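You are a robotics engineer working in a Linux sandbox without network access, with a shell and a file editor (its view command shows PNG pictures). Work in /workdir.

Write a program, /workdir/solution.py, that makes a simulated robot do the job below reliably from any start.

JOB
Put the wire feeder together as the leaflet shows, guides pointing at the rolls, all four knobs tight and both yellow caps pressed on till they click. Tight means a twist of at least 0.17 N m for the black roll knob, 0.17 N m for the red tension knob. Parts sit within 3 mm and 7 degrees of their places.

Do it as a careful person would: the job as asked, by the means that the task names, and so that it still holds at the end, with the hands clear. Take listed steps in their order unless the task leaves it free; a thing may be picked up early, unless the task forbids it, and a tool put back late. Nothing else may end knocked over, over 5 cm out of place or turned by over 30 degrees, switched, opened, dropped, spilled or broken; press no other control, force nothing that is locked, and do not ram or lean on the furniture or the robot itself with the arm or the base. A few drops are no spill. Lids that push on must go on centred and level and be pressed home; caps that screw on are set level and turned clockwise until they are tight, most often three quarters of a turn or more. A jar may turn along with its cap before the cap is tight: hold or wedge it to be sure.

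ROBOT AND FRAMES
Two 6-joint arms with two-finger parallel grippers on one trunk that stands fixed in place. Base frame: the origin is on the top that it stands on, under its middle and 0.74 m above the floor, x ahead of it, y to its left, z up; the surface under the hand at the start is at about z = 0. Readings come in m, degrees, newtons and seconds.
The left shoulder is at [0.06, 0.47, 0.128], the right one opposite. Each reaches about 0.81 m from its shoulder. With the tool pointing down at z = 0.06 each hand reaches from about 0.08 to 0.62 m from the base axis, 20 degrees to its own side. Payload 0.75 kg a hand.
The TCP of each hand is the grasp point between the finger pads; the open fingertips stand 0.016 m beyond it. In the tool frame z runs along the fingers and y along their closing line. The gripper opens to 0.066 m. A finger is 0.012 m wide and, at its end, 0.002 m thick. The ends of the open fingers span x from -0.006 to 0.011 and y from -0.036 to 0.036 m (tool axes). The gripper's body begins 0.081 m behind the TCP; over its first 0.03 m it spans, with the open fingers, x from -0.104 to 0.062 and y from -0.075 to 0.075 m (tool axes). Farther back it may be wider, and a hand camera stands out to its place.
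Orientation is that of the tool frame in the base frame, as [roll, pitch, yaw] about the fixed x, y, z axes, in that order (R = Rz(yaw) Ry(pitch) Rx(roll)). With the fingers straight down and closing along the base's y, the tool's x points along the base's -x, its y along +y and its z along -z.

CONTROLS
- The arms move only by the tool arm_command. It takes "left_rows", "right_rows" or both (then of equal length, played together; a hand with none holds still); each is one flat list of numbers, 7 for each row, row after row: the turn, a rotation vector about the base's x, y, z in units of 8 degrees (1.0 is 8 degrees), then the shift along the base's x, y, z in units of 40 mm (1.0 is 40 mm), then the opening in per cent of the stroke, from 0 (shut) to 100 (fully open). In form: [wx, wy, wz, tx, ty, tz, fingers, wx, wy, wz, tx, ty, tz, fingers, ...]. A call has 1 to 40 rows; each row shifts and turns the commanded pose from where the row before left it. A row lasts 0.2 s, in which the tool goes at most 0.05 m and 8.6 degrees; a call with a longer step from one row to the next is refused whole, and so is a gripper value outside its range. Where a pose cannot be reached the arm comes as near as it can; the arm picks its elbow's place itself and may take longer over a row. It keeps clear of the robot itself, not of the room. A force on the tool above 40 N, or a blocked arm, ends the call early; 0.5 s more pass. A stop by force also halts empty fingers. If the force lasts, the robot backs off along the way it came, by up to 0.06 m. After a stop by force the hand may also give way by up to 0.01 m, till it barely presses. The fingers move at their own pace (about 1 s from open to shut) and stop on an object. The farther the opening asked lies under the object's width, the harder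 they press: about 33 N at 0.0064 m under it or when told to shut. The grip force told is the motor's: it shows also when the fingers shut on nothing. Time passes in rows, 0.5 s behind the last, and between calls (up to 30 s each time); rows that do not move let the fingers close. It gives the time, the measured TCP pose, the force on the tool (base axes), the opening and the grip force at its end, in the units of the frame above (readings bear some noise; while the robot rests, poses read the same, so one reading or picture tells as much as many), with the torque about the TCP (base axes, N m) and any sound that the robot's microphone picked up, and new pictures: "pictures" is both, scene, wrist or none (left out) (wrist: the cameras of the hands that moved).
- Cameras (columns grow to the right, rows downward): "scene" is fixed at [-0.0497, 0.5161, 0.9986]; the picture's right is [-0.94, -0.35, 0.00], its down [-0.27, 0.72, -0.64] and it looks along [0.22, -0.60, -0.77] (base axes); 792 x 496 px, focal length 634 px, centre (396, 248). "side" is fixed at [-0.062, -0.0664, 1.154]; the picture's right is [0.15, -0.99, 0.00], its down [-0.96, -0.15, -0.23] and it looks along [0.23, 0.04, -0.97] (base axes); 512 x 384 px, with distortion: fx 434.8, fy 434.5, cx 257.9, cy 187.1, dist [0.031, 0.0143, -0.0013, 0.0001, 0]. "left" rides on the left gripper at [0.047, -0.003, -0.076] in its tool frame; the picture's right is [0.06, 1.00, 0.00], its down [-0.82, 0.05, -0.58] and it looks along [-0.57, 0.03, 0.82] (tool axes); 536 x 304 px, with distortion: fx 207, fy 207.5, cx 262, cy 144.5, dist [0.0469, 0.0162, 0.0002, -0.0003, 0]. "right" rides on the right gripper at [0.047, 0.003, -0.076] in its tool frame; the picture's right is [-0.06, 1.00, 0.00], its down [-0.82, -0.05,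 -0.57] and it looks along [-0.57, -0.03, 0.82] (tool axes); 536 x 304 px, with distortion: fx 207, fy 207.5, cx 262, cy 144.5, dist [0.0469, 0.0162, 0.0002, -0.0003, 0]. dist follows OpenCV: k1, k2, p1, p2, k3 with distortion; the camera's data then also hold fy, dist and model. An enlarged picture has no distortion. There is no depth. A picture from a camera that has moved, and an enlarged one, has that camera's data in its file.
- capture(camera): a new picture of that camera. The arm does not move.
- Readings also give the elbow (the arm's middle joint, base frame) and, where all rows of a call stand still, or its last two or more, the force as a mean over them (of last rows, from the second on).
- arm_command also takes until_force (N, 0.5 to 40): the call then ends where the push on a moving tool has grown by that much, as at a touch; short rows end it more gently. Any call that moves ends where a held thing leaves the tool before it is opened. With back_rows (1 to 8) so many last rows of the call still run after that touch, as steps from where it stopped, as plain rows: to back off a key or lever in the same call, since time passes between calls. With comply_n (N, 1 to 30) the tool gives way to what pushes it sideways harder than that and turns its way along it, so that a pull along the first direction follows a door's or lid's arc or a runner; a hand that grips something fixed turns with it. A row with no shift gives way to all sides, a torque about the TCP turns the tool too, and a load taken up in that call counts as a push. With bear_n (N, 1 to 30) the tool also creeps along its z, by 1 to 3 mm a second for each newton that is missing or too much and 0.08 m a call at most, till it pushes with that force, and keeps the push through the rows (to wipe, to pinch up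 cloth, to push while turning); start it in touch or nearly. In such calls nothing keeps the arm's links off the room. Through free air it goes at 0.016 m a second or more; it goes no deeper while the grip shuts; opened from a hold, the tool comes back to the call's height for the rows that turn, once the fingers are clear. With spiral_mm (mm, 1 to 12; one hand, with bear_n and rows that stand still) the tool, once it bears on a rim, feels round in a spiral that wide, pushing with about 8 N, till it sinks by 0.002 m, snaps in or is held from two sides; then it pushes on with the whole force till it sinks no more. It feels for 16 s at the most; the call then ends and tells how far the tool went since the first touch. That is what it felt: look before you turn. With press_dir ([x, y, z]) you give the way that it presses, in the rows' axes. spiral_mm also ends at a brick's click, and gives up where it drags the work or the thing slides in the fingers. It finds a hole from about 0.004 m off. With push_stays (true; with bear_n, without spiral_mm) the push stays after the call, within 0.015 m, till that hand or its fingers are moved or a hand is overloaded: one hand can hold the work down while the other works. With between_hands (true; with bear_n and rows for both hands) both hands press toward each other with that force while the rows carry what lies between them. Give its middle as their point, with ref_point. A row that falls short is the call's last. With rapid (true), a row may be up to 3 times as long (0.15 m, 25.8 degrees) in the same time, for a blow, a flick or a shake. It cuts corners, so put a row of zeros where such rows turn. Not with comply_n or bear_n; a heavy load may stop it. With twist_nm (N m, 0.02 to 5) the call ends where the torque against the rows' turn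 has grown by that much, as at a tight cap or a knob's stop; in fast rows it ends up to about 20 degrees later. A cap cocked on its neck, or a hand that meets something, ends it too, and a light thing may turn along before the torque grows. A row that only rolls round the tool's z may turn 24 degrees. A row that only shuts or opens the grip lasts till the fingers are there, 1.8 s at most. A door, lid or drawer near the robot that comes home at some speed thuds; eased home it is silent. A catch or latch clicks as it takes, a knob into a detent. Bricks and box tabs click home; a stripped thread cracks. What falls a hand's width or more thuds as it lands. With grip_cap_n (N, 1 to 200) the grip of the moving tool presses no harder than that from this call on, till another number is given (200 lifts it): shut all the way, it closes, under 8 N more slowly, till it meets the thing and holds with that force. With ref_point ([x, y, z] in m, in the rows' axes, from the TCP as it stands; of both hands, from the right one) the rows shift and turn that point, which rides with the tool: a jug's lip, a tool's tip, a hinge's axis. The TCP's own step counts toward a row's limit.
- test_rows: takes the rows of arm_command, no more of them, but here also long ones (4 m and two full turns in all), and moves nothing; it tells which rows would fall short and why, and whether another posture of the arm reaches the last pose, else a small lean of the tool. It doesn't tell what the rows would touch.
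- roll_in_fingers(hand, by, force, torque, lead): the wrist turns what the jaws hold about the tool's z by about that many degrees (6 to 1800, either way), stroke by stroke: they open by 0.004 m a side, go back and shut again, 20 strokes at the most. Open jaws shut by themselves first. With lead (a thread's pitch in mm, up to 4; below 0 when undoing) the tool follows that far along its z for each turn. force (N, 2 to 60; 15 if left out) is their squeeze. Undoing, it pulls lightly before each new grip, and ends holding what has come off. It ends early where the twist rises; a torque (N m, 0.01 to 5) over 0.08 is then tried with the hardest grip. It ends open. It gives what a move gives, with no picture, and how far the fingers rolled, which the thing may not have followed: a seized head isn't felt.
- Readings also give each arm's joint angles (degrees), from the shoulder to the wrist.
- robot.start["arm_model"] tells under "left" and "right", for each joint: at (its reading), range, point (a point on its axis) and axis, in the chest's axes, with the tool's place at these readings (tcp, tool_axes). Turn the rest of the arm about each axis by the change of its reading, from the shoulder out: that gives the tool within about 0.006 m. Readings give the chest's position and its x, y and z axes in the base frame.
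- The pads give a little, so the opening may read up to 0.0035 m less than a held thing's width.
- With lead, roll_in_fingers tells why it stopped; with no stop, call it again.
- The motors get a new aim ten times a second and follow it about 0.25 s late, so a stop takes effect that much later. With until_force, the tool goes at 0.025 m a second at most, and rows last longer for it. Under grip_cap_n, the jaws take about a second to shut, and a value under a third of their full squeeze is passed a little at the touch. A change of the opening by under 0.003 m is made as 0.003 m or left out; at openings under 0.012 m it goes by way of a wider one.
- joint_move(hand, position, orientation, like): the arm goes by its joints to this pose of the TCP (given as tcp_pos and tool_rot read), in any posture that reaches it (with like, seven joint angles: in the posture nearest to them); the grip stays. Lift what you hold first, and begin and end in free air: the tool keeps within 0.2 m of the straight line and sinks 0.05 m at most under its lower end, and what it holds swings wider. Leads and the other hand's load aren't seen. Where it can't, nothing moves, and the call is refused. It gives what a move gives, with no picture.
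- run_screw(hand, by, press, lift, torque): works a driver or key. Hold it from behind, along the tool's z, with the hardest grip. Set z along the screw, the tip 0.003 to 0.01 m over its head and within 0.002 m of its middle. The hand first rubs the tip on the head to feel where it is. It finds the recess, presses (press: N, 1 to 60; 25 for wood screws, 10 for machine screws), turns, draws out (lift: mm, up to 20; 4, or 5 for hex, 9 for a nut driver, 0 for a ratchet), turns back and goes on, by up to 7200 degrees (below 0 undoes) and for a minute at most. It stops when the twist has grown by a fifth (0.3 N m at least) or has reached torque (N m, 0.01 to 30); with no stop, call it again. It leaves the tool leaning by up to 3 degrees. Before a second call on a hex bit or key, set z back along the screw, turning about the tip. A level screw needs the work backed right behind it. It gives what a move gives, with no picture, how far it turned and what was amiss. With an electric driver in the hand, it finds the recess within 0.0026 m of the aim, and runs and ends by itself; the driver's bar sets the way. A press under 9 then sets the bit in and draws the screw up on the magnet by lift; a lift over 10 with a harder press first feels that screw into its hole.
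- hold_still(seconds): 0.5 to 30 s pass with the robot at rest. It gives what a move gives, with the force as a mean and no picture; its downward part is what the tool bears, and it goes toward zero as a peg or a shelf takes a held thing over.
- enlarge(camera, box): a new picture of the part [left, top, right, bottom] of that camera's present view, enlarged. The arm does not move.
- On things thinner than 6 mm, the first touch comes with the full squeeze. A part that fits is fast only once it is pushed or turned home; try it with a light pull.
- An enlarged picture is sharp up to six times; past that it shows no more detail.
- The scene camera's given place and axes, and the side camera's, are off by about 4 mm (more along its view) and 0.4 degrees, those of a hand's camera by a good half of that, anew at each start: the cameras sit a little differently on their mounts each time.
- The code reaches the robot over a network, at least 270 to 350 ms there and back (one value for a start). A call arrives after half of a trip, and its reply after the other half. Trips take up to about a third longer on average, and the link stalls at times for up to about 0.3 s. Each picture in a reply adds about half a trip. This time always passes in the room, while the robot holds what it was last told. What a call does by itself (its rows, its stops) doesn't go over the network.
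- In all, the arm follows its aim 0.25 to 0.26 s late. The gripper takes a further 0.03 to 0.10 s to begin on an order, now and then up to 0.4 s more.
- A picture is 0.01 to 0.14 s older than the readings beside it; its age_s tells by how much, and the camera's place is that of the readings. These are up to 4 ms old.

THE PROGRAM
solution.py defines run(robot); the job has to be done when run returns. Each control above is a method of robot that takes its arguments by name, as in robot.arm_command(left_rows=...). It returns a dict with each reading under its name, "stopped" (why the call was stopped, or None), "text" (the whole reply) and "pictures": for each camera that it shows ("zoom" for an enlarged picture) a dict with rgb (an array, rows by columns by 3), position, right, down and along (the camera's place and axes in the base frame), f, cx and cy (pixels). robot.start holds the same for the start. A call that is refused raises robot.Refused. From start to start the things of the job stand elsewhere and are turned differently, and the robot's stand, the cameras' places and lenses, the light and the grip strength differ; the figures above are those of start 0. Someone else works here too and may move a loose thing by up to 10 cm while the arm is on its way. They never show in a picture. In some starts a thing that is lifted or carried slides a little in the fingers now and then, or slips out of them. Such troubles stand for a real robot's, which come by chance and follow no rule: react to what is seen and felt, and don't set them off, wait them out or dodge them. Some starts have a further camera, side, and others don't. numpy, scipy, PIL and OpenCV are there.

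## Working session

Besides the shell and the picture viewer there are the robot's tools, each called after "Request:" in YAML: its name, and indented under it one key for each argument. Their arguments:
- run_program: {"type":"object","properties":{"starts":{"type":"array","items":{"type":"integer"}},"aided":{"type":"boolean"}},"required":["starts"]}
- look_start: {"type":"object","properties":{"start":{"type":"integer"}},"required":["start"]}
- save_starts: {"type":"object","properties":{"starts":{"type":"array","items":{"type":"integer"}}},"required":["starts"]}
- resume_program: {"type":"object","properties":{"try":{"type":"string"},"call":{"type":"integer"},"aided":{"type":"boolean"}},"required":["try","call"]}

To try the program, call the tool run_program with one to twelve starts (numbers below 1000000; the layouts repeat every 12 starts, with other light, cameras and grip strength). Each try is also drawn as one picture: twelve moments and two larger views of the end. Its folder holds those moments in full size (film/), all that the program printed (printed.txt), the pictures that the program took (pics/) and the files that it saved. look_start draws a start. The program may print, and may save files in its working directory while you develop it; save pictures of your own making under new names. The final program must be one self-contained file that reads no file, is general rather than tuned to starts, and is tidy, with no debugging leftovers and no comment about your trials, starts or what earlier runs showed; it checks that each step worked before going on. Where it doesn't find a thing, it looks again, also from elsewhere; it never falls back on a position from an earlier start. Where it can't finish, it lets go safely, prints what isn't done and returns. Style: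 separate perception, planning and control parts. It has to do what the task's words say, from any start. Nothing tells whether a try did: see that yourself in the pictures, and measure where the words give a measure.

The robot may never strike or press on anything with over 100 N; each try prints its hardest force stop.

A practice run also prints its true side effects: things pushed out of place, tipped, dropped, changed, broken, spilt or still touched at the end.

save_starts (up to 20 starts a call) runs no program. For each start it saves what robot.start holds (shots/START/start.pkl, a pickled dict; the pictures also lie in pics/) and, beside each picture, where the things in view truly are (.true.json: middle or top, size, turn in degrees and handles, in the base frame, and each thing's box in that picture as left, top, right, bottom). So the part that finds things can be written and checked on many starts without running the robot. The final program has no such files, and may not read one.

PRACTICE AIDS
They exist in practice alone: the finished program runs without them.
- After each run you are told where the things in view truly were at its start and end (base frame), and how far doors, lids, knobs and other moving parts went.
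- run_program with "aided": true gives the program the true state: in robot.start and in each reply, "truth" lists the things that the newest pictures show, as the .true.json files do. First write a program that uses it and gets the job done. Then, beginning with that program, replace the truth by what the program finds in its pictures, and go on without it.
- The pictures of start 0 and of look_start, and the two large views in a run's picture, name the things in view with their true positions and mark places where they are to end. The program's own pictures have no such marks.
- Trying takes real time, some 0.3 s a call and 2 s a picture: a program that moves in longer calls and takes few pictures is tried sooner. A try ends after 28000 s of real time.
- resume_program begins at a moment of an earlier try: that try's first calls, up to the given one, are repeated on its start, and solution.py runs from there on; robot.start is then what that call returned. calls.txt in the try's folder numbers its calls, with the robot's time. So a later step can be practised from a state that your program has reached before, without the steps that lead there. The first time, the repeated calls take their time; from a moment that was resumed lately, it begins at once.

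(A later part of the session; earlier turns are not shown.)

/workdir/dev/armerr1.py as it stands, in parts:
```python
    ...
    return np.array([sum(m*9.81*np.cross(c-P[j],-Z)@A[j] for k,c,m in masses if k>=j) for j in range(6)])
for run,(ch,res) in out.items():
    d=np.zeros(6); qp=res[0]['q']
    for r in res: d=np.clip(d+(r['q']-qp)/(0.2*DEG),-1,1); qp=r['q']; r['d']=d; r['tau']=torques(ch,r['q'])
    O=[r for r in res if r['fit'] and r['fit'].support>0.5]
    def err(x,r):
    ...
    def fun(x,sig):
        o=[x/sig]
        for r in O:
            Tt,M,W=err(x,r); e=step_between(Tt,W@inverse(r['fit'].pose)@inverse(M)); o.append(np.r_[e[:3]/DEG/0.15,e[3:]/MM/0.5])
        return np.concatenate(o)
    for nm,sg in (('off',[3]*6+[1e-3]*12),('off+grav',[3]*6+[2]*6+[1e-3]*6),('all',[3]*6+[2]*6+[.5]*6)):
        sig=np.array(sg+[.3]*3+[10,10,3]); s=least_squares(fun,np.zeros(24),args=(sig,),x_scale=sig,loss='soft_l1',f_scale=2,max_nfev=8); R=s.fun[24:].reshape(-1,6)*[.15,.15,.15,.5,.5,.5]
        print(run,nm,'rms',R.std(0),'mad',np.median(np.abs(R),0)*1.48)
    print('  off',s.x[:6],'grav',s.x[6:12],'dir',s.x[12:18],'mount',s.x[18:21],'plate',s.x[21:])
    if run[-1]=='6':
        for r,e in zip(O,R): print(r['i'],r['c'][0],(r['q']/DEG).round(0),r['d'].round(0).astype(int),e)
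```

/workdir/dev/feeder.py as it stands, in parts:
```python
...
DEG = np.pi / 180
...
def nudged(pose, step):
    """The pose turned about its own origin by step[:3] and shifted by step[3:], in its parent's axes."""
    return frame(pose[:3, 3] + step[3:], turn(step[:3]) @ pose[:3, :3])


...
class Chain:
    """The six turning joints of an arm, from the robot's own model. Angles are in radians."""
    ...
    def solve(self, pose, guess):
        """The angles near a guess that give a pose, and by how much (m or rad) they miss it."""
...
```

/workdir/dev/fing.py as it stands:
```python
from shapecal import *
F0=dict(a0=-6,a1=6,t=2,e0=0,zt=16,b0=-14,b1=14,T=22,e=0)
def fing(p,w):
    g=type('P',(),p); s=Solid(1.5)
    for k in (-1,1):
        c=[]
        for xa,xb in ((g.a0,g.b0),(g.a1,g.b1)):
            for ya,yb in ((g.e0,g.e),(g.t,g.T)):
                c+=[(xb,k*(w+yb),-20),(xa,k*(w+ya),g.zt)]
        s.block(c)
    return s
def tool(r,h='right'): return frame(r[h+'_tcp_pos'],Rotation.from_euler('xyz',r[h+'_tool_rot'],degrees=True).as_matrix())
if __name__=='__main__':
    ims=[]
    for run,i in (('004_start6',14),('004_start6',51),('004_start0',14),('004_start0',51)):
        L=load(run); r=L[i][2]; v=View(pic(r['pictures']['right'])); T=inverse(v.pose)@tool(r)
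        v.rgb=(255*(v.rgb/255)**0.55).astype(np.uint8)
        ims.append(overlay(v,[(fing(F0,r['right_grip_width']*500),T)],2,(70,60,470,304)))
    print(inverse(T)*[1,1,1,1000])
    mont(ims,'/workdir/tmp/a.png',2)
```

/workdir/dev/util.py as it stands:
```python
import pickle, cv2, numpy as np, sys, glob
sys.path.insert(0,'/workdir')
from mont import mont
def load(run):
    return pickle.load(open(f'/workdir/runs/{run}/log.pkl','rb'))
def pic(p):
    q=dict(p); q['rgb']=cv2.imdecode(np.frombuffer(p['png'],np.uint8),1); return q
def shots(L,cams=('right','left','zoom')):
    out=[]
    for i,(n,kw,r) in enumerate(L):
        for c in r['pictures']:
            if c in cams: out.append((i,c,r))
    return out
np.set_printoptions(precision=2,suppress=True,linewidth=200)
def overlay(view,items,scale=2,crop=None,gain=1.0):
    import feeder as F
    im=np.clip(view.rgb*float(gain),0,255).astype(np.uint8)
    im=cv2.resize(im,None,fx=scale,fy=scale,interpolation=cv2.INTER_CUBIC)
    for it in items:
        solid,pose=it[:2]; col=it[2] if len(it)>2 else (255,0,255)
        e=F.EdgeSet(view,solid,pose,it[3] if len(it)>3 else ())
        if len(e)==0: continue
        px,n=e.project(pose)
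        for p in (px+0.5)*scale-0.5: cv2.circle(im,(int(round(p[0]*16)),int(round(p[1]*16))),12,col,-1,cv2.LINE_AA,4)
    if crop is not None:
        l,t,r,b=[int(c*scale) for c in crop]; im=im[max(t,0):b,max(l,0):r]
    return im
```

```bash
cd /workdir/dev; python3 - <<'EOF'
s=open('armerr1.py').read()
s=s.replace("r['fit'].support>0.5","r['fit'].support>med-0.075").replace("    O=[","    med=np.median([r['fit'].support for r in res if r['fit']])\n    O=[")
s=s.replace("s=least_squares(fun,np.zeros(24),args=(sig,),x_scale=sig,loss='soft_l1',f_scale=2,max_nfev=8)","s=gn(lambda x:fun(x,sig),24)")
s=s.replace("for run,(ch,res)","""def gn(f,n):
    x=np.zeros(n)
    for it in range(3):
        r=f(x); J=np.array([f(x+1e-3*e)-r for e in np.eye(n)]).T/1e-3; w=np.ones(len(r))
        if it: w[n:]=1/np.sqrt(1+(r[n:]/2)**2)
        x=x-np.linalg.solve(J.T*w@J,J.T@(w*r))
    return type('S',(),dict(x=x,fun=f(x)))
for run,(ch,res)""")
s=s.replace("    print('  off'","        if nm!='off+grav': print('  off'").replace("zip(O,R): print","zip(O[:20],R): print")
open('armerr1.py','w').write(s)
EOF
time python3 armerr1.py
```

```text
004_start0 off rms [0.09 0.15 0.09 0.53 0.44 0.54] mad [0.07 0.13 0.1  0.38 0.26 0.22]
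  off [-0.4  -0.31  0.26  1.18 -0.08 -0.84] grav [ 0.  0. -0.  0. -0. -0.] dir [ 0. -0.  0. -0.  0.  0.] mount [ 0.29 -0.09  0.2 ] plate [-2.04 11.14  0.84]
004_start0 off+grav rms [0.09 0.15 0.08 0.5  0.42 0.53] mad [0.07 0.14 0.1  0.36 0.26 0.24]
004_start0 all rms [0.09 0.15 0.08 0.49 0.42 0.52] mad [0.07 0.14 0.1  0.33 0.24 0.22]
  off [-0.35 -0.64  0.78  1.14  0.02 -0.78] grav [ 0.    0.04 -0.14  0.52  0.21 -0.34] dir [ 0.   -0.02  0.   -0.01  0.01 -0.  ] mount [ 0.27 -0.09  0.2 ] plate [-2.71 10.71  1.43]
004_start2 off rms [0.1  0.15 0.08 0.62 0.49 0.36] mad [0.07 0.11 0.07 0.32 0.25 0.13]
  off [-0.17  0.14 -0.04 -0.    1.27 -1.65] grav [ 0.  0. -0.  0.  0.  0.] dir [-0. -0.  0.  0.  0. -0.] mount [-0.1  -0.21  0.38] plate [-4.05 11.    1.23]
004_start2 off+grav rms [0.1  0.16 0.08 0.55 0.47 0.34] mad [0.07 0.13 0.07 0.27 0.26 0.18]
004_start2 all rms [0.1  0.16 0.08 0.54 0.44 0.33] mad [0.07 0.13 0.08 0.28 0.2  0.17]
  off [-0.09 -0.26  0.37 -0.03  1.36 -1.53] grav [ 0.    0.05 -0.1   0.42  0.55  0.18] dir [-0.02 -0.02  0.01  0.03  0.02 -0.02] mount [-0.12 -0.2   0.34] plate [-4.87 10.54  1.85]
004_start6 off rms [0.09 0.15 0.1  0.73 0.5  0.54] mad [0.05 0.13 0.09 0.32 0.32 0.17]
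  off [ 0.74  0.34 -0.03 -3.5  -1.85 -1.43] grav [ 0.  0.  0. -0.  0. -0.] dir [-0.  0. -0.  0.  0.  0.] mount [ 0.15 -0.07  0.56] plate [6.55 6.39 1.72]
004_start6 off+grav rms [0.09 0.15 0.11 0.64 0.51 0.5 ] mad [0.06 0.13 0.09 0.3  0.35 0.2 ]
004_start6 all rms [0.09 0.15 0.1  0.65 0.49 0.5 ] mad [0.07 0.13 0.09 0.33 0.38 0.23]
  off [ 0.82 -0.15  0.08 -3.53 -1.79 -1.29] grav [ 0.    0.05  0.02 -0.19  0.42 -0.18] dir [-0.02 -0.    0.    0.03  0.02  0.  ] mount [ 0.14 -0.03  0.5 ] plate [5.62 5.75 2.33]
0 r [ 21. -22.  86.   0. 116.  21.] [0 0 0 0 0 0] [ 0.26 -0.38  0.28 -1.77  1.71  1.24]
1 r [ 38. -34. 122.   0.  93.  -7.] [ 1 -1  1 -1 -1 -1] [-0.05 -0.2   0.22 -0.94  1.17 -0.29]
2 r [ 45. -37. 143.   0.  75. -10.] [ 1 -1  1 -1 -1 -1] [-0.09 -0.04  0.01  0.51  0.04 -0.62]
3 r [ 28. -14. 122.  -0.  72. -62.] [-1  1 -1 -1 -1 -1] [-0.16  0.03  0.02  1.2  -0.62  1.59]
4 r [ 29.   7.  95.  -0.  79. -81.] [ 1  1 -1 -1  1 -1] [ 0.29  0.3  -0.11  1.23 -0.28 -0.31]
5 r [ 46.  -2. 117.   0.  67. -44.] [ 1 -1  1  0 -1  1] [-0.25  0.19 -0.04  0.69 -0.58  0.46]
6 r [ 56.  11. 101.   0.  69.  -4.] [ 1  1 -1  0  1  1] [-0.18 -0.15  0.03 -0.02 -0.47  0.12]
7 r [ 60.  -6. 103.   0.  84.  60.] [ 1 -1  1  0  1  1] [ 0.06  0.07  0.11 -0.86  0.55 -0.47]
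8 z [ 60.  -6. 103.   0.  84.  60.] [ 1 -1  1  0  1  1] [-0.03 -0.2   0.1  -1.76  0.66 -0.26]
9 r [51.  1. 97. 15. 95. 51.] [-1  1 -1  1  1 -1] [-0.08  0.08  0.08 -0.31  0.45  0.6 ]
10 z [51.  1. 97. 15. 95. 51.] [-1  1 -1  1  1 -1] [-0.07  0.26 -0.02  0.2   0.71  0.78]
11 r [64.  2. 95. -6. 98. 64.] [ 1  1 -1 -1  1  1] [-0.11  0.11  0.11 -0.86  0.35 -0.41]
12 r [ 55. -14. 112.   9.  71.  53.] [-1 -1  1  1 -1 -1] [-0.1  -0.44  0.13 -1.61  1.17 -0.44]
13 r [ 77.  15.  85.   0.  80. 106.] [ 1  1 -1 -1  1  1] [-0.05 -0.24  0.34 -1.38 -0.64 -2.02]
14 r [ 65.  35.  54.   0.  92. 125.] [-1  1 -1 -1  1  1] [ 0.07 -0.09  0.06 -0.2   0.59  0.46]
15 r [ 55.  36.  55.   0.  90. 135.] [-1  1  1 -1 -1  1] [-0.01 -0.08  0.09  0.15  0.67  0.39]
16 r [ 57.  14.  98.  -0.  69. 147.] [ 1 -1  1 -1 -1  1] [ 0.01 -0.08 -0.08  0.71  0.4   0.24]
17 r [61. 14. 97.  0. 70. 61.] [ 1 -1 -1  0  1 -1] [-0.05 -0.08 -0.06 -0.24 -0.01 -0.11]
18 r [ 47.  -6. 123.   0.  64.  46.] [-1 -1  1  0 -1 -1] [-0.04  0.03 -0.06  0.25  0.03  0.23]
19 r [ 55.   2. 113.   0.  65.  54.] [ 1  1 -1  0  1  1] [-0.   -0.02 -0.    0.07 -0.25 -0.18]
real	0m17.558s
user	0m13.705s
sys	0m0.063s
```

```bash
cd /workdir/dev; cat > fric.py <<'EOF'
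from shapecal import *
from fing import tool
def cmds(L,h='right'):
    ch=Chain(L[0][2],h); T=tool(L[0][2],h); q,_=ch.solve(T,ch.rest); C=T.copy(); qc=q; out=[(0,qc,q,L[0][2])]
    for i,(n,kw,r) in enumerate(L):
        if n=='arm_command' and h+'_rows' in kw and 'refused' not in r:
            for row in np.reshape(kw[h+'_rows'],(-1,7)): C=nudged(C,np.r_[row[:3]*8*DEG,row[3:6]*.04])
            q,_=ch.solve(tool(r,h),np.array(r[h+'_joint angles'])[ch.USED]*DEG); qc,_=ch.solve(C,q); out.append((i,qc,q,r))
    return ch,out
if __name__=='__main__':
  for run in ('004_start0','004_start2','004_start6'):
    ch,O=cmds(load(run)); Q=np.array([o[2] for o in O])/DEG; C=np.array([o[1] for o in O])/DEG; d=np.diff(Q,axis=0); lag=(C-Q)[1:]
    print(run)
    for j in range(6): print('  j',j,'+',lag[d[:,j]>1.5,j][:11],'-',lag[d[:,j]<-1.5,j][:11])
  ch,O=cmds(load('003_start0')[:73]); Q=np.array([o[2] for o in O])/DEG; C=np.array([o[1] for o in O])/DEG
  for k in list(range(3,20))+list(range(31,43)): print(k,(Q[k]-Q[3]),(C-Q)[k])
EOF
python3 fric.py
```

```text
004_start0
  j 0 + [ 0.48  0.    0.31  0.12 -0.26 -0.14 -0.24 -0.16 -0.15 -0.12 -0.15] - [ 0.93 -0.13 -0.46  0.02 -0.13 -0.51 -0.52 -0.48]
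  j 1 + [ 0.29 -0.15  0.26  0.35 -0.05 -0.89  0.09  0.14] - [ 0.01  0.54 -0.63 -0.88 -0.59 -1.57 -0.26 -0.85]
  j 2 + [ 0.56  0.4  -0.04 -0.25  0.36  1.37 -0.19  0.17  0.15  0.15] - [-0.38 -0.45 -0.8  -0.39 -0.44 -0.63  0.85 -0.86 -0.44 -0.56 -0.71]
  j 3 + [0.56 0.82 0.55 0.64 0.82 0.8 ] - [0.34 0.9  0.7  0.28 0.31 0.09]
  j 4 + [-0.22  0.23 -0.05 -0.   -0.14 -0.2  -1.41 -0.16 -0.1  -0.07  0.11] - [-0.8  -0.81 -0.5  -0.23 -0.3  -1.67 -2.02 -0.4  -0.52 -0.49 -0.54]
  j 5 + [ 0.83  0.52  0.09  0.23 -0.21  0.32  0.15 -0.31 -0.04 -0.19 -0.57] - [ 0.28 -0.18  0.98  0.15 -0.25 -0.72 -0.55 -0.69 -0.65 -0.88 -0.7 ]
004_start2
  j 0 + [ 0.64  0.86  0.26 -0.03 -0.2  -0.19 -0.31 -0.4  -0.23 -0.17 -0.12] - [ 0.42 -0.28 -0.55 -0.28 -0.18 -0.37 -0.41]
  j 1 + [ 0.19  0.03  0.5   0.25 -0.04 -0.34 -0.56  0.6   0.59  0.53] - [-0.1   0.6  -0.65 -0.71 -0.55 -1.57 -0.31 -0.73 -0.58]
  j 2 + [ 0.46  0.01 -0.05 -0.04  0.16  0.63 -0.03 -0.07 -0.09 -0.16] - [-0.49 -0.53 -1.2  -0.54 -0.74 -0.48 -0.21 -1.01 -1.08 -1.14 -0.82]
  j 3 + [0.36 0.87 0.68 0.58 0.62] - [ 0.12  0.77  0.42  0.4   0.01 -0.  ]
  j 4 + [-0.7   0.4  -0.03  0.    0.19 -0.43 -0.69  0.34  0.27  0.04  0.09] - [-0.71 -0.5  -0.57 -0.42 -0.35 -1.07 -1.15 -0.3  -0.18 -0.21 -0.1 ]
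  j 5 + [ 0.51  0.1  -0.14  0.13 -0.24  0.03  0.   -0.56 -0.33 -0.29 -0.49] - [ 0.31  0.8   0.75  0.31 -0.24 -0.7  -0.85 -0.63 -0.56 -1.08 -0.75]
004_start6
  j 0 + [ 0.06  0.38  0.62  0.2  -0.32 -0.16 -0.31 -0.35 -0.37 -0.39 -0.38] - [ 0.64 -0.37 -0.66 -0.18 -0.02 -0.47 -0.45 -0.42]
  j 1 + [ 0.29 -0.24  0.64  0.41 -0.11 -0.57 -0.74  0.28  0.32  0.36] - [-0.02  0.57 -0.56 -0.88 -0.49 -1.61 -0.56 -0.75 -0.8 ]
  j 2 + [ 0.34  0.11 -0.07 -0.05  0.15  0.45  0.07  0.04 -0.12  0.02] - [-0.87 -0.45 -1.52 -0.86 -0.67 -0.6  -0.14 -0.97 -1.09 -1.   -0.85]
  j 3 + [0.37 1.04 0.51 0.59 0.47 0.39] - [0.   0.55 0.38 0.38 0.13 0.15]
  j 4 + [-0.64  0.14  0.46  0.07 -0.28 -0.76  0.39  0.24  0.24  0.    0.1 ] - [-0.24 -0.62 -0.34 -0.35 -0.27 -1.35 -0.99 -0.29 -0.16 -0.16 -0.24]
  j 5 + [ 0.97  0.41 -0.16  0.1  -0.31 -0.28 -0.14 -0.58 -0.46 -0.52 -0.22] - [-0.04  0.24  0.63  0.1  -0.38 -1.23 -0.64 -0.62 -0.71 -0.37 -0.86]
3 [0. 0. 0. 0. 0. 0.] [ 0.06  0.79 -0.86  0.49 -0.19  0.14]
4 [ 0.02  0.21 -0.13  0.02  0.06  0.11] [ 0.04  0.58 -0.73  0.47 -0.26  0.02]
5 [ 0.03  0.16 -0.08  0.   -0.08  0.13] [ 0.02  0.63 -0.78  0.48 -0.11  0.  ]
6 [ 0.03  0.18 -0.12  0.   -0.06  0.13] [ 0.02  0.61 -0.74  0.48 -0.14  0.  ]
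7 [ 0.03  0.33 -0.19  0.02 -0.    0.12] [-0.11  0.57 -0.8   0.47 -0.18 -0.13]
8 [-0.1   0.37 -0.23  0.02  0.    0.09] [-0.12  0.64 -0.88  0.47 -0.16 -0.23]
9 [-0.09  0.58 -0.41  0.02 -0.03  0.11] [-0.27  0.55 -0.84  0.46 -0.11 -0.38]
10 [-0.21  0.7  -0.59  0.02  0.02 -0.02] [-0.28  0.54 -0.79  0.46 -0.15 -0.39]
11 [-0.2   0.86 -0.73 -0.06 -0.06  0.02] [-0.43  0.5  -0.78  0.54 -0.06 -0.56]
12 [-0.44  1.01 -0.84  0.01 -0.04 -0.25] [-0.32  0.46 -0.8   0.47 -0.06 -0.43]
13 [-0.4   0.99 -0.83 -0.07 -0.08 -0.18] [-0.23  0.37 -0.67  0.55 -0.03 -0.36]
14 [-0.43  0.98 -0.84 -0.   -0.14 -0.23] [-0.06  0.27 -0.54  0.48  0.01 -0.18]
15 [-0.14  0.96 -0.87 -0.   -0.08 -0.04] [-0.22  0.17 -0.37  0.48 -0.06 -0.24]
16 [-0.03  0.96 -0.87  0.   -0.08  0.17] [-0.19  0.06 -0.24  0.48 -0.08 -0.31]
17 [ 0.16  1.04 -0.93  0.01 -0.11  0.36] [-0.24 -0.14 -0.06  0.48 -0.07 -0.36]
18 [ 0.18  1.01 -0.88  0.01 -0.13  0.38] [-0.12 -0.22  0.01  0.48 -0.06 -0.24]
19 [ 0.28  0.99 -0.87  0.01 -0.12  0.48] [-0.12 -0.06 -0.15  0.48 -0.06 -0.24]
31 [ 0.39  1.23 -0.85 -0.03 -0.17  0.7 ] [-0.34 -0.49 -0.16  0.52  0.17 -0.56]
32 [ 0.42  1.21 -0.86 -0.02  0.01  0.72] [-0.36 -0.52 -0.29  0.5   0.18 -0.58]
33 [ 0.46  1.2  -0.83 -0.06  0.2   0.77] [-0.41 -0.56 -0.47  0.54  0.18 -0.63]
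34 [ 0.42  1.15 -0.79 -0.04  0.35  0.72] [-0.36 -0.56 -0.65  0.53  0.22 -0.58]
35 [ 0.41  1.11 -0.8  -0.03  0.55  0.71] [-0.35 -0.56 -0.79  0.51  0.22 -0.56]
36 [ 0.43  1.12 -0.9  -0.02  0.65  0.73] [-0.37 -0.61 -0.83  0.51  0.31 -0.58]
37 [ 0.42  1.11 -0.96 -0.03  0.7   0.71] [-0.36 -0.56 -0.63  0.51  0.06 -0.57]
38 [ 0.38  1.08 -0.96  0.04  0.66  0.66] [-0.32 -0.48 -0.48  0.45 -0.09 -0.52]
39 [ 0.4   1.1  -1.   -0.04  0.62  0.71] [-0.35 -0.45 -0.29  0.53 -0.24 -0.57]
40 [ 0.4   1.1  -1.03 -0.06  0.51  0.71] [-0.35 -0.41 -0.12  0.55 -0.32 -0.57]
41 [ 0.39  1.03 -0.99 -0.02  0.32  0.69] [-0.34 -0.29 -0.01  0.5  -0.32 -0.56]
42 [ 0.35  1.04 -0.95 -0.04  0.13  0.66] [-0.3  -0.26  0.09  0.52 -0.32 -0.53]
```

```bash
cd /workdir && ls -la . src dev runs | head -100 && cat src/00_head.py src/10_geometry.py
```

```text
.:
total 44
drwxr-xr-x  9 agent agent 4096 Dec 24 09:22 .
drwxr-xr-x 22 root  root  4096 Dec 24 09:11 ..
drwxr-xr-x  2 agent agent 4096 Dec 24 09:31 dev
-rw-r--r--  1 agent agent  801 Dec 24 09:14 mont.py
drwxr-xr-x  2 agent agent 4096 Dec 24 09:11 pics
drwxr-xr-x 10 agent agent 4096 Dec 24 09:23 runs
drwxr-xr-x 14 agent agent 4096 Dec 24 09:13 shots
-rw-r--r--  1 agent agent 3372 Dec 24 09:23 solution.py
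drwxr-xr-x  2 agent agent 4096 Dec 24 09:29 src
drwxr-xr-x  3 agent agent 4096 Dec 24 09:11 start0
drwxr-xr-x  2 agent agent 4096 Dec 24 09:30 tmp

dev:
total 104
drwxr-xr-x 2 agent agent  4096 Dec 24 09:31 .
drwxr-xr-x 9 agent agent  4096 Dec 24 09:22 ..
-rw-r--r-- 1 agent agent  1065 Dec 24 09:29 armerr0.py
-rw-r--r-- 1 agent agent  2183 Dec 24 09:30 armerr1.py
-rw-r--r-- 1 agent agent   636 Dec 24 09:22 build.py
-rw-r--r-- 1 agent agent  1606 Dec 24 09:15 e1.py
-rw-r--r-- 1 agent agent  2361 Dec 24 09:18 e2.py
-rw-r--r-- 1 agent agent   987 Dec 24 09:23 e3.py
-rw-r--r-- 1 agent agent 25267 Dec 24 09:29 feeder.py
-rw-r--r-- 1 agent agent   913 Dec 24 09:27 fing.py
-rw-r--r-- 1 agent agent  2348 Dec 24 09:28 fing2.py
-rw-r--r-- 1 agent agent  1036 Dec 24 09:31 fric.py
-rw-r--r-- 1 agent agent  1366 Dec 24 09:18 logwrap.py
-rw-r--r-- 1 agent agent  1019 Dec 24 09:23 mover.py
-rw-r--r-- 1 agent agent  2391 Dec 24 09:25 parts0.py
-rw-r--r-- 1 agent agent  3352 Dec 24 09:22 plate0.py
-rw-r--r-- 1 agent agent  2241 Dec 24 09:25 plate1.py
-rw-r--r-- 1 agent agent  2594 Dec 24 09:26 plate2.py
-rw-r--r-- 1 agent agent  1850 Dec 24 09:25 shapecal.py
-rw-r--r-- 1 agent agent  1169 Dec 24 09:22 util.py

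runs:
total 40
drwxr-xr-x 10 agent agent 4096 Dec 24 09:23 .
drwxr-xr-x  9 agent agent 4096 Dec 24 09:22 ..
drwxr-xr-x  4 agent agent 4096 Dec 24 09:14 002_start0
drwxr-xr-x  4 agent agent 4096 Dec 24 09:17 003_start0
drwxr-xr-x  4 agent agent 4096 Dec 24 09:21 004_start0
drwxr-xr-x  4 agent agent 4096 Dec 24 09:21 004_start2
drwxr-xr-x  4 agent agent 4096 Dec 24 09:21 004_start6
drwxr-xr-x  4 agent agent 4096 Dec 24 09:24 005_start1
drwxr-xr-x  4 agent agent 4096 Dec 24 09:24 005_start10
drwxr-xr-x  4 agent agent 4096 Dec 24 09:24 005_start3

src:
total 44
drwxr-xr-x 2 agent agent  4096 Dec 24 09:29 .
drwxr-xr-x 9 agent agent  4096 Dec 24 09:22 ..
-rw-r--r-- 1 agent agent   206 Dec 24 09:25 00_head.py
-rw-r--r-- 1 agent agent  9295 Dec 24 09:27 10_geometry.py
-rw-r--r-- 1 agent agent  2452 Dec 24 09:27 20_shapes.py
-rw-r--r-- 1 agent agent 10999 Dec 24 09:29 30_fit.py
-rw-r--r-- 1 agent agent  2307 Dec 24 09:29 50_kinematics.py
"""Assembles the wire feeder."""

import itertools
from dataclasses import dataclass, field
from functools import cached_property

import cv2
import numpy as np
from scipy.spatial.transform import Rotation
# =============================================================================
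# Geometry
# =============================================================================

MM = 0.001
DEG = np.pi / 180
X, Y, Z = np.eye(3)


def turn(vector):
    """Rotation matrix of a rotation vector."""
    return cv2.Rodrigues(np.asarray(vector, float))[0]


def turn_vector(matrix):
    return Rotation.from_matrix(matrix).as_rotvec()


def frame(position=(0, 0, 0), rotation=None):
    pose = np.eye(4)
    pose[:3, 3] = position
    if rotation is not None:
        pose[:3, :3] = rotation
    return pose


def upright(position, yaw=0.0):
    return frame(position, turn(Z * yaw))


def inverse(pose):
    return frame(-pose[:3, :3].T @ pose[:3, 3], pose[:3, :3].T)


def carry(pose, points):
    """Points of a frame, given in that frame's parent."""
    return np.asarray(points) @ pose[:3, :3].T + pose[:3, 3]


def shifted(pose, shift):
    return frame(pose[:3, 3] + shift, pose[:3, :3])


def nudged(pose, step):
    """The pose turned about its own origin by step[:3] and shifted by step[3:], in its parent's axes."""
    return frame(pose[:3, 3] + step[3:], turn(step[:3]) @ pose[:3, :3])


def step_between(start, end):
    """The step for which nudged(start, step) is end."""
    return np.r_[turn_vector(end[:3, :3] @ start[:3, :3].T), end[:3, 3] - start[:3, 3]]


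def heading(vector):
    return np.arctan2(vector[1], vector[0])


def wrapped(angle, period=2 * np.pi):
    return (angle + period / 2) % period - period / 2


def unit(vectors):
    return vectors / np.maximum(np.linalg.norm(vectors, axis=-1, keepdims=True), 1e-12)


def tilt_of(pose):
    return np.arccos(np.clip(pose[2, 2], -1, 1))


def line_samples(start, end, spacing):
    """Points along a straight edge, and its direction at each."""
    count = max(2, int(round(np.linalg.norm(end - start) / spacing)))
    along = (np.arange(count)[:, None] + 0.5) / count
    return start + along * (end - start), np.tile(unit(end - start), (count, 1))


class Solid:
    """A rigid shape built from boxes and turned pieces; the building methods take millimetres.

    It keeps its edges as sample points (with direction and the normals of the two faces that
    meet there) and its volume as convex pieces (sets of planes), which hide edges behind them.
    """

    SIDES = 12

    def __init__(self, spacing=2.0):
        self.spacing = spacing * MM
        self.creases = np.zeros((0, 4, 3))
        self.cones = []
        self.planes = np.zeros((0, self.SIDES + 2, 4))
        self.corners = []
        self.balls = np.zeros((0, 4))

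    def _add_creases(self, points, directions, normals_a, normals_b):
        rows = np.stack(np.broadcast_arrays(points, directions, normals_a, normals_b), axis=1)
        self.creases = np.concatenate([self.creases, rows])

    def _add_piece(self, normals, corners):
        planes = np.c_[normals, (normals @ corners.T).max(axis=1)]
        self.planes = np.concatenate([self.planes, np.resize(planes, (1,) + self.planes.shape[1:])])
        self.corners.append(corners)
        middle = corners.mean(axis=0)
        self.balls = np.vstack([self.balls, np.r_[middle, np.linalg.norm(corners - middle, axis=1).max()]])

    def block(self, corners, edges=True):
        """A piece with six flat faces; its corners come in the order of a box's (x slowest, z fastest)."""
        grid = np.reshape(corners, (2, 2, 2, 3)) * MM
        normals = np.zeros((3, 2, 3))
        for axis, side in itertools.product(range(3), range(2)):
            face = grid.take(side, axis)
            normal = unit(np.cross(face[1, 1] - face[0, 0], face[1, 0] - face[0, 1]))
            normals[axis, side] = normal * np.sign(normal @ (face[0, 0] - grid.mean(axis=(0, 1, 2))))
        self._add_piece(normals.reshape(6, 3), grid.reshape(8, 3))
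        for (i, j), side_i, side_j in itertools.product(((1, 0), (2, 0), (2, 1)), range(2), range(2)) if edges else ():
            start, end = grid.take(side_i, i).take(side_j, j)
            self._add_creases(*line_samples(start, end, self.spacing), normals[i, side_i], normals[j, side_j])
        return self

    def box(self, low, high, edges=True):
        return self.block(list(itertools.product(*zip(low, high))), edges)

    def turned(self, origin, axis, profile, edges=True, soft=()):
        """A body of revolution; the profile lists (height, radius), soft the rims that show no edge."""
        origin, profile = np.array(origin) * MM, np.array(profile) * MM
        across = unit(np.cross(axis, Y if abs(axis[1]) < 0.9 else X))

        def spokes(count):
            angles = (np.arange(count)[:, None] + 0.5) * 2 * np.pi / count
            return np.cos(angles) * across + np.sin(angles) * np.cross(axis, across)

        slopes = [np.array([-1.0, 0.0])]
        for (h0, r0), (h1, r1) in zip(profile, profile[1:]):
            slopes.append(unit(np.array([r0 - r1, h1 - h0])))
            if h1 > h0:
                ring = spokes(self.SIDES)
                corners = np.r_[origin + h0 * axis + r0 * ring, origin + h1 * axis + r1 * ring]
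                self._add_piece(np.r_[slopes[-1][0] * axis + slopes[-1][1] * ring, [axis, -axis]], corners)
                self.planes[-1, :self.SIDES, 3] -= 0.035 * max(r0, r1) * slopes[-1][1]
                if edges and h1 - h0 > 2 * MM:
                    self.cones.append((origin + h0 * axis, origin + h1 * axis, r0, r1))
        slopes.append(np.array([1.0, 0.0]))
        for i, (height, radius) in enumerate(profile if edges else ()):
            if i not in soft:
                ring = spokes(max(8, int(2 * np.pi * radius / self.spacing)))
                normals = [s[0] * axis + s[1] * ring for s in slopes[i:i + 2]]
                self._add_creases(origin + height * axis + radius * ring, np.cross(axis, ring), *normals)
        return self

    def round_mark(self, middle, radius, normal=Z):
        """The rim of a round hole or patch in a level face."""
        count = max(10, int(2 * np.pi * radius * MM / self.spacing))
        angles = np.arange(count)[:, None] * 2 * np.pi / count
        ring = np.cos(angles) * X + np.sin(angles) * Y
        self._add_creases((middle + radius * ring) * MM, np.cross(Z, ring), normal, normal)
        return self

    def square_mark(self, middle, length, width, normal=Z):
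        """The rim of a rectangular hole in a level face."""
        corners = (middle + np.array([(1, 1, 0), (-1, 1, 0), (-1, -1, 0), (1, -1, 0)]) * (length / 2, width / 2, 0)) * MM
        for start, end in zip(corners, np.roll(corners, 1, axis=0)):
            self._add_creases(*line_samples(start, end, min(self.spacing, 2 * MM)), normal, normal)
        return self

    def edges_from(self, eye):
        """Points and directions of the edges that face an eye, and which of them are outlines."""
        points, directions, normals_a, normals_b = self.creases.transpose(1, 0, 2)
        sight = unit(eye - points)
        facing_a, facing_b = (sight * normals_a).sum(axis=1), (sight * normals_b).sum(axis=1)
        least = np.minimum(facing_a, facing_b)
        keep = (np.maximum(facing_a, facing_b) > 0.05) & ((least < 0) | (least > 0.12))
        found = [(points[keep], directions[keep], least[keep] < 0)]
        for foot, head, r0, r1 in self.cones:
            length = np.linalg.norm(head - foot)
            axis = (head - foot) / length
            height = (eye - foot) @ axis
            aside = eye - foot - height * axis
            cosine = (r0 + (r1 - r0) * height / length) / max(np.linalg.norm(aside), 1e-9)
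            if abs(cosine) < 0.97:
                toward = unit(aside)
                sideways = np.sqrt(1 - cosine ** 2) * np.cross(axis, toward)
                for spoke in (cosine * toward + sideways, cosine * toward - sideways):
                    limb = line_samples(foot + r0 * spoke, head + r1 * spoke, self.spacing)
                    found.append((*limb, np.ones(len(limb[0]), bool)))
        points, directions, outline = (np.concatenate(column) for column in zip(*found))
        seen = ~self.hides(eye, points, -0.15 * MM)
        return points[seen], directions[seen], outline[seen]

    def hides(self, eye, points, margin):
        """Which points lie, seen from the eye, in or behind this solid grown by a margin."""
        rays = points - eye
        to_balls = self.balls[:, :3] - eye
        miss = (to_balls ** 2).sum(axis=1) - (unit(rays) @ to_balls.T) ** 2
        ray, piece = np.nonzero(miss < (self.balls[:, 3] + 2 * abs(margin)) ** 2)
        room = (self.planes[..., 3] + margin - self.planes[..., :3] @ eye)[piece]
        rate = np.einsum('nkj,nj->nk', self.planes[piece, :, :3], rays[ray])
        rate[np.abs(rate) < 1e-12] = 1e-12
        enter = np.where(rate < 0, room / rate, 0.0).max(axis=1, initial=0.0)
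        leave = np.where(rate > 0, room / rate, 1.0).min(axis=1, initial=1.0)
        hidden = np.zeros(len(points), bool)
        hidden[ray[enter < leave]] = True
        return hidden

    def clearance(self, points):
        """About how far each point lies outside the solid (below zero: inside)."""
        beyond = points @ self.planes[..., :3].reshape(-1, 3).T - self.planes[..., 3].ravel()
        return beyond.reshape(len(points), len(self.planes), -1).max(axis=2).min(axis=1)
```

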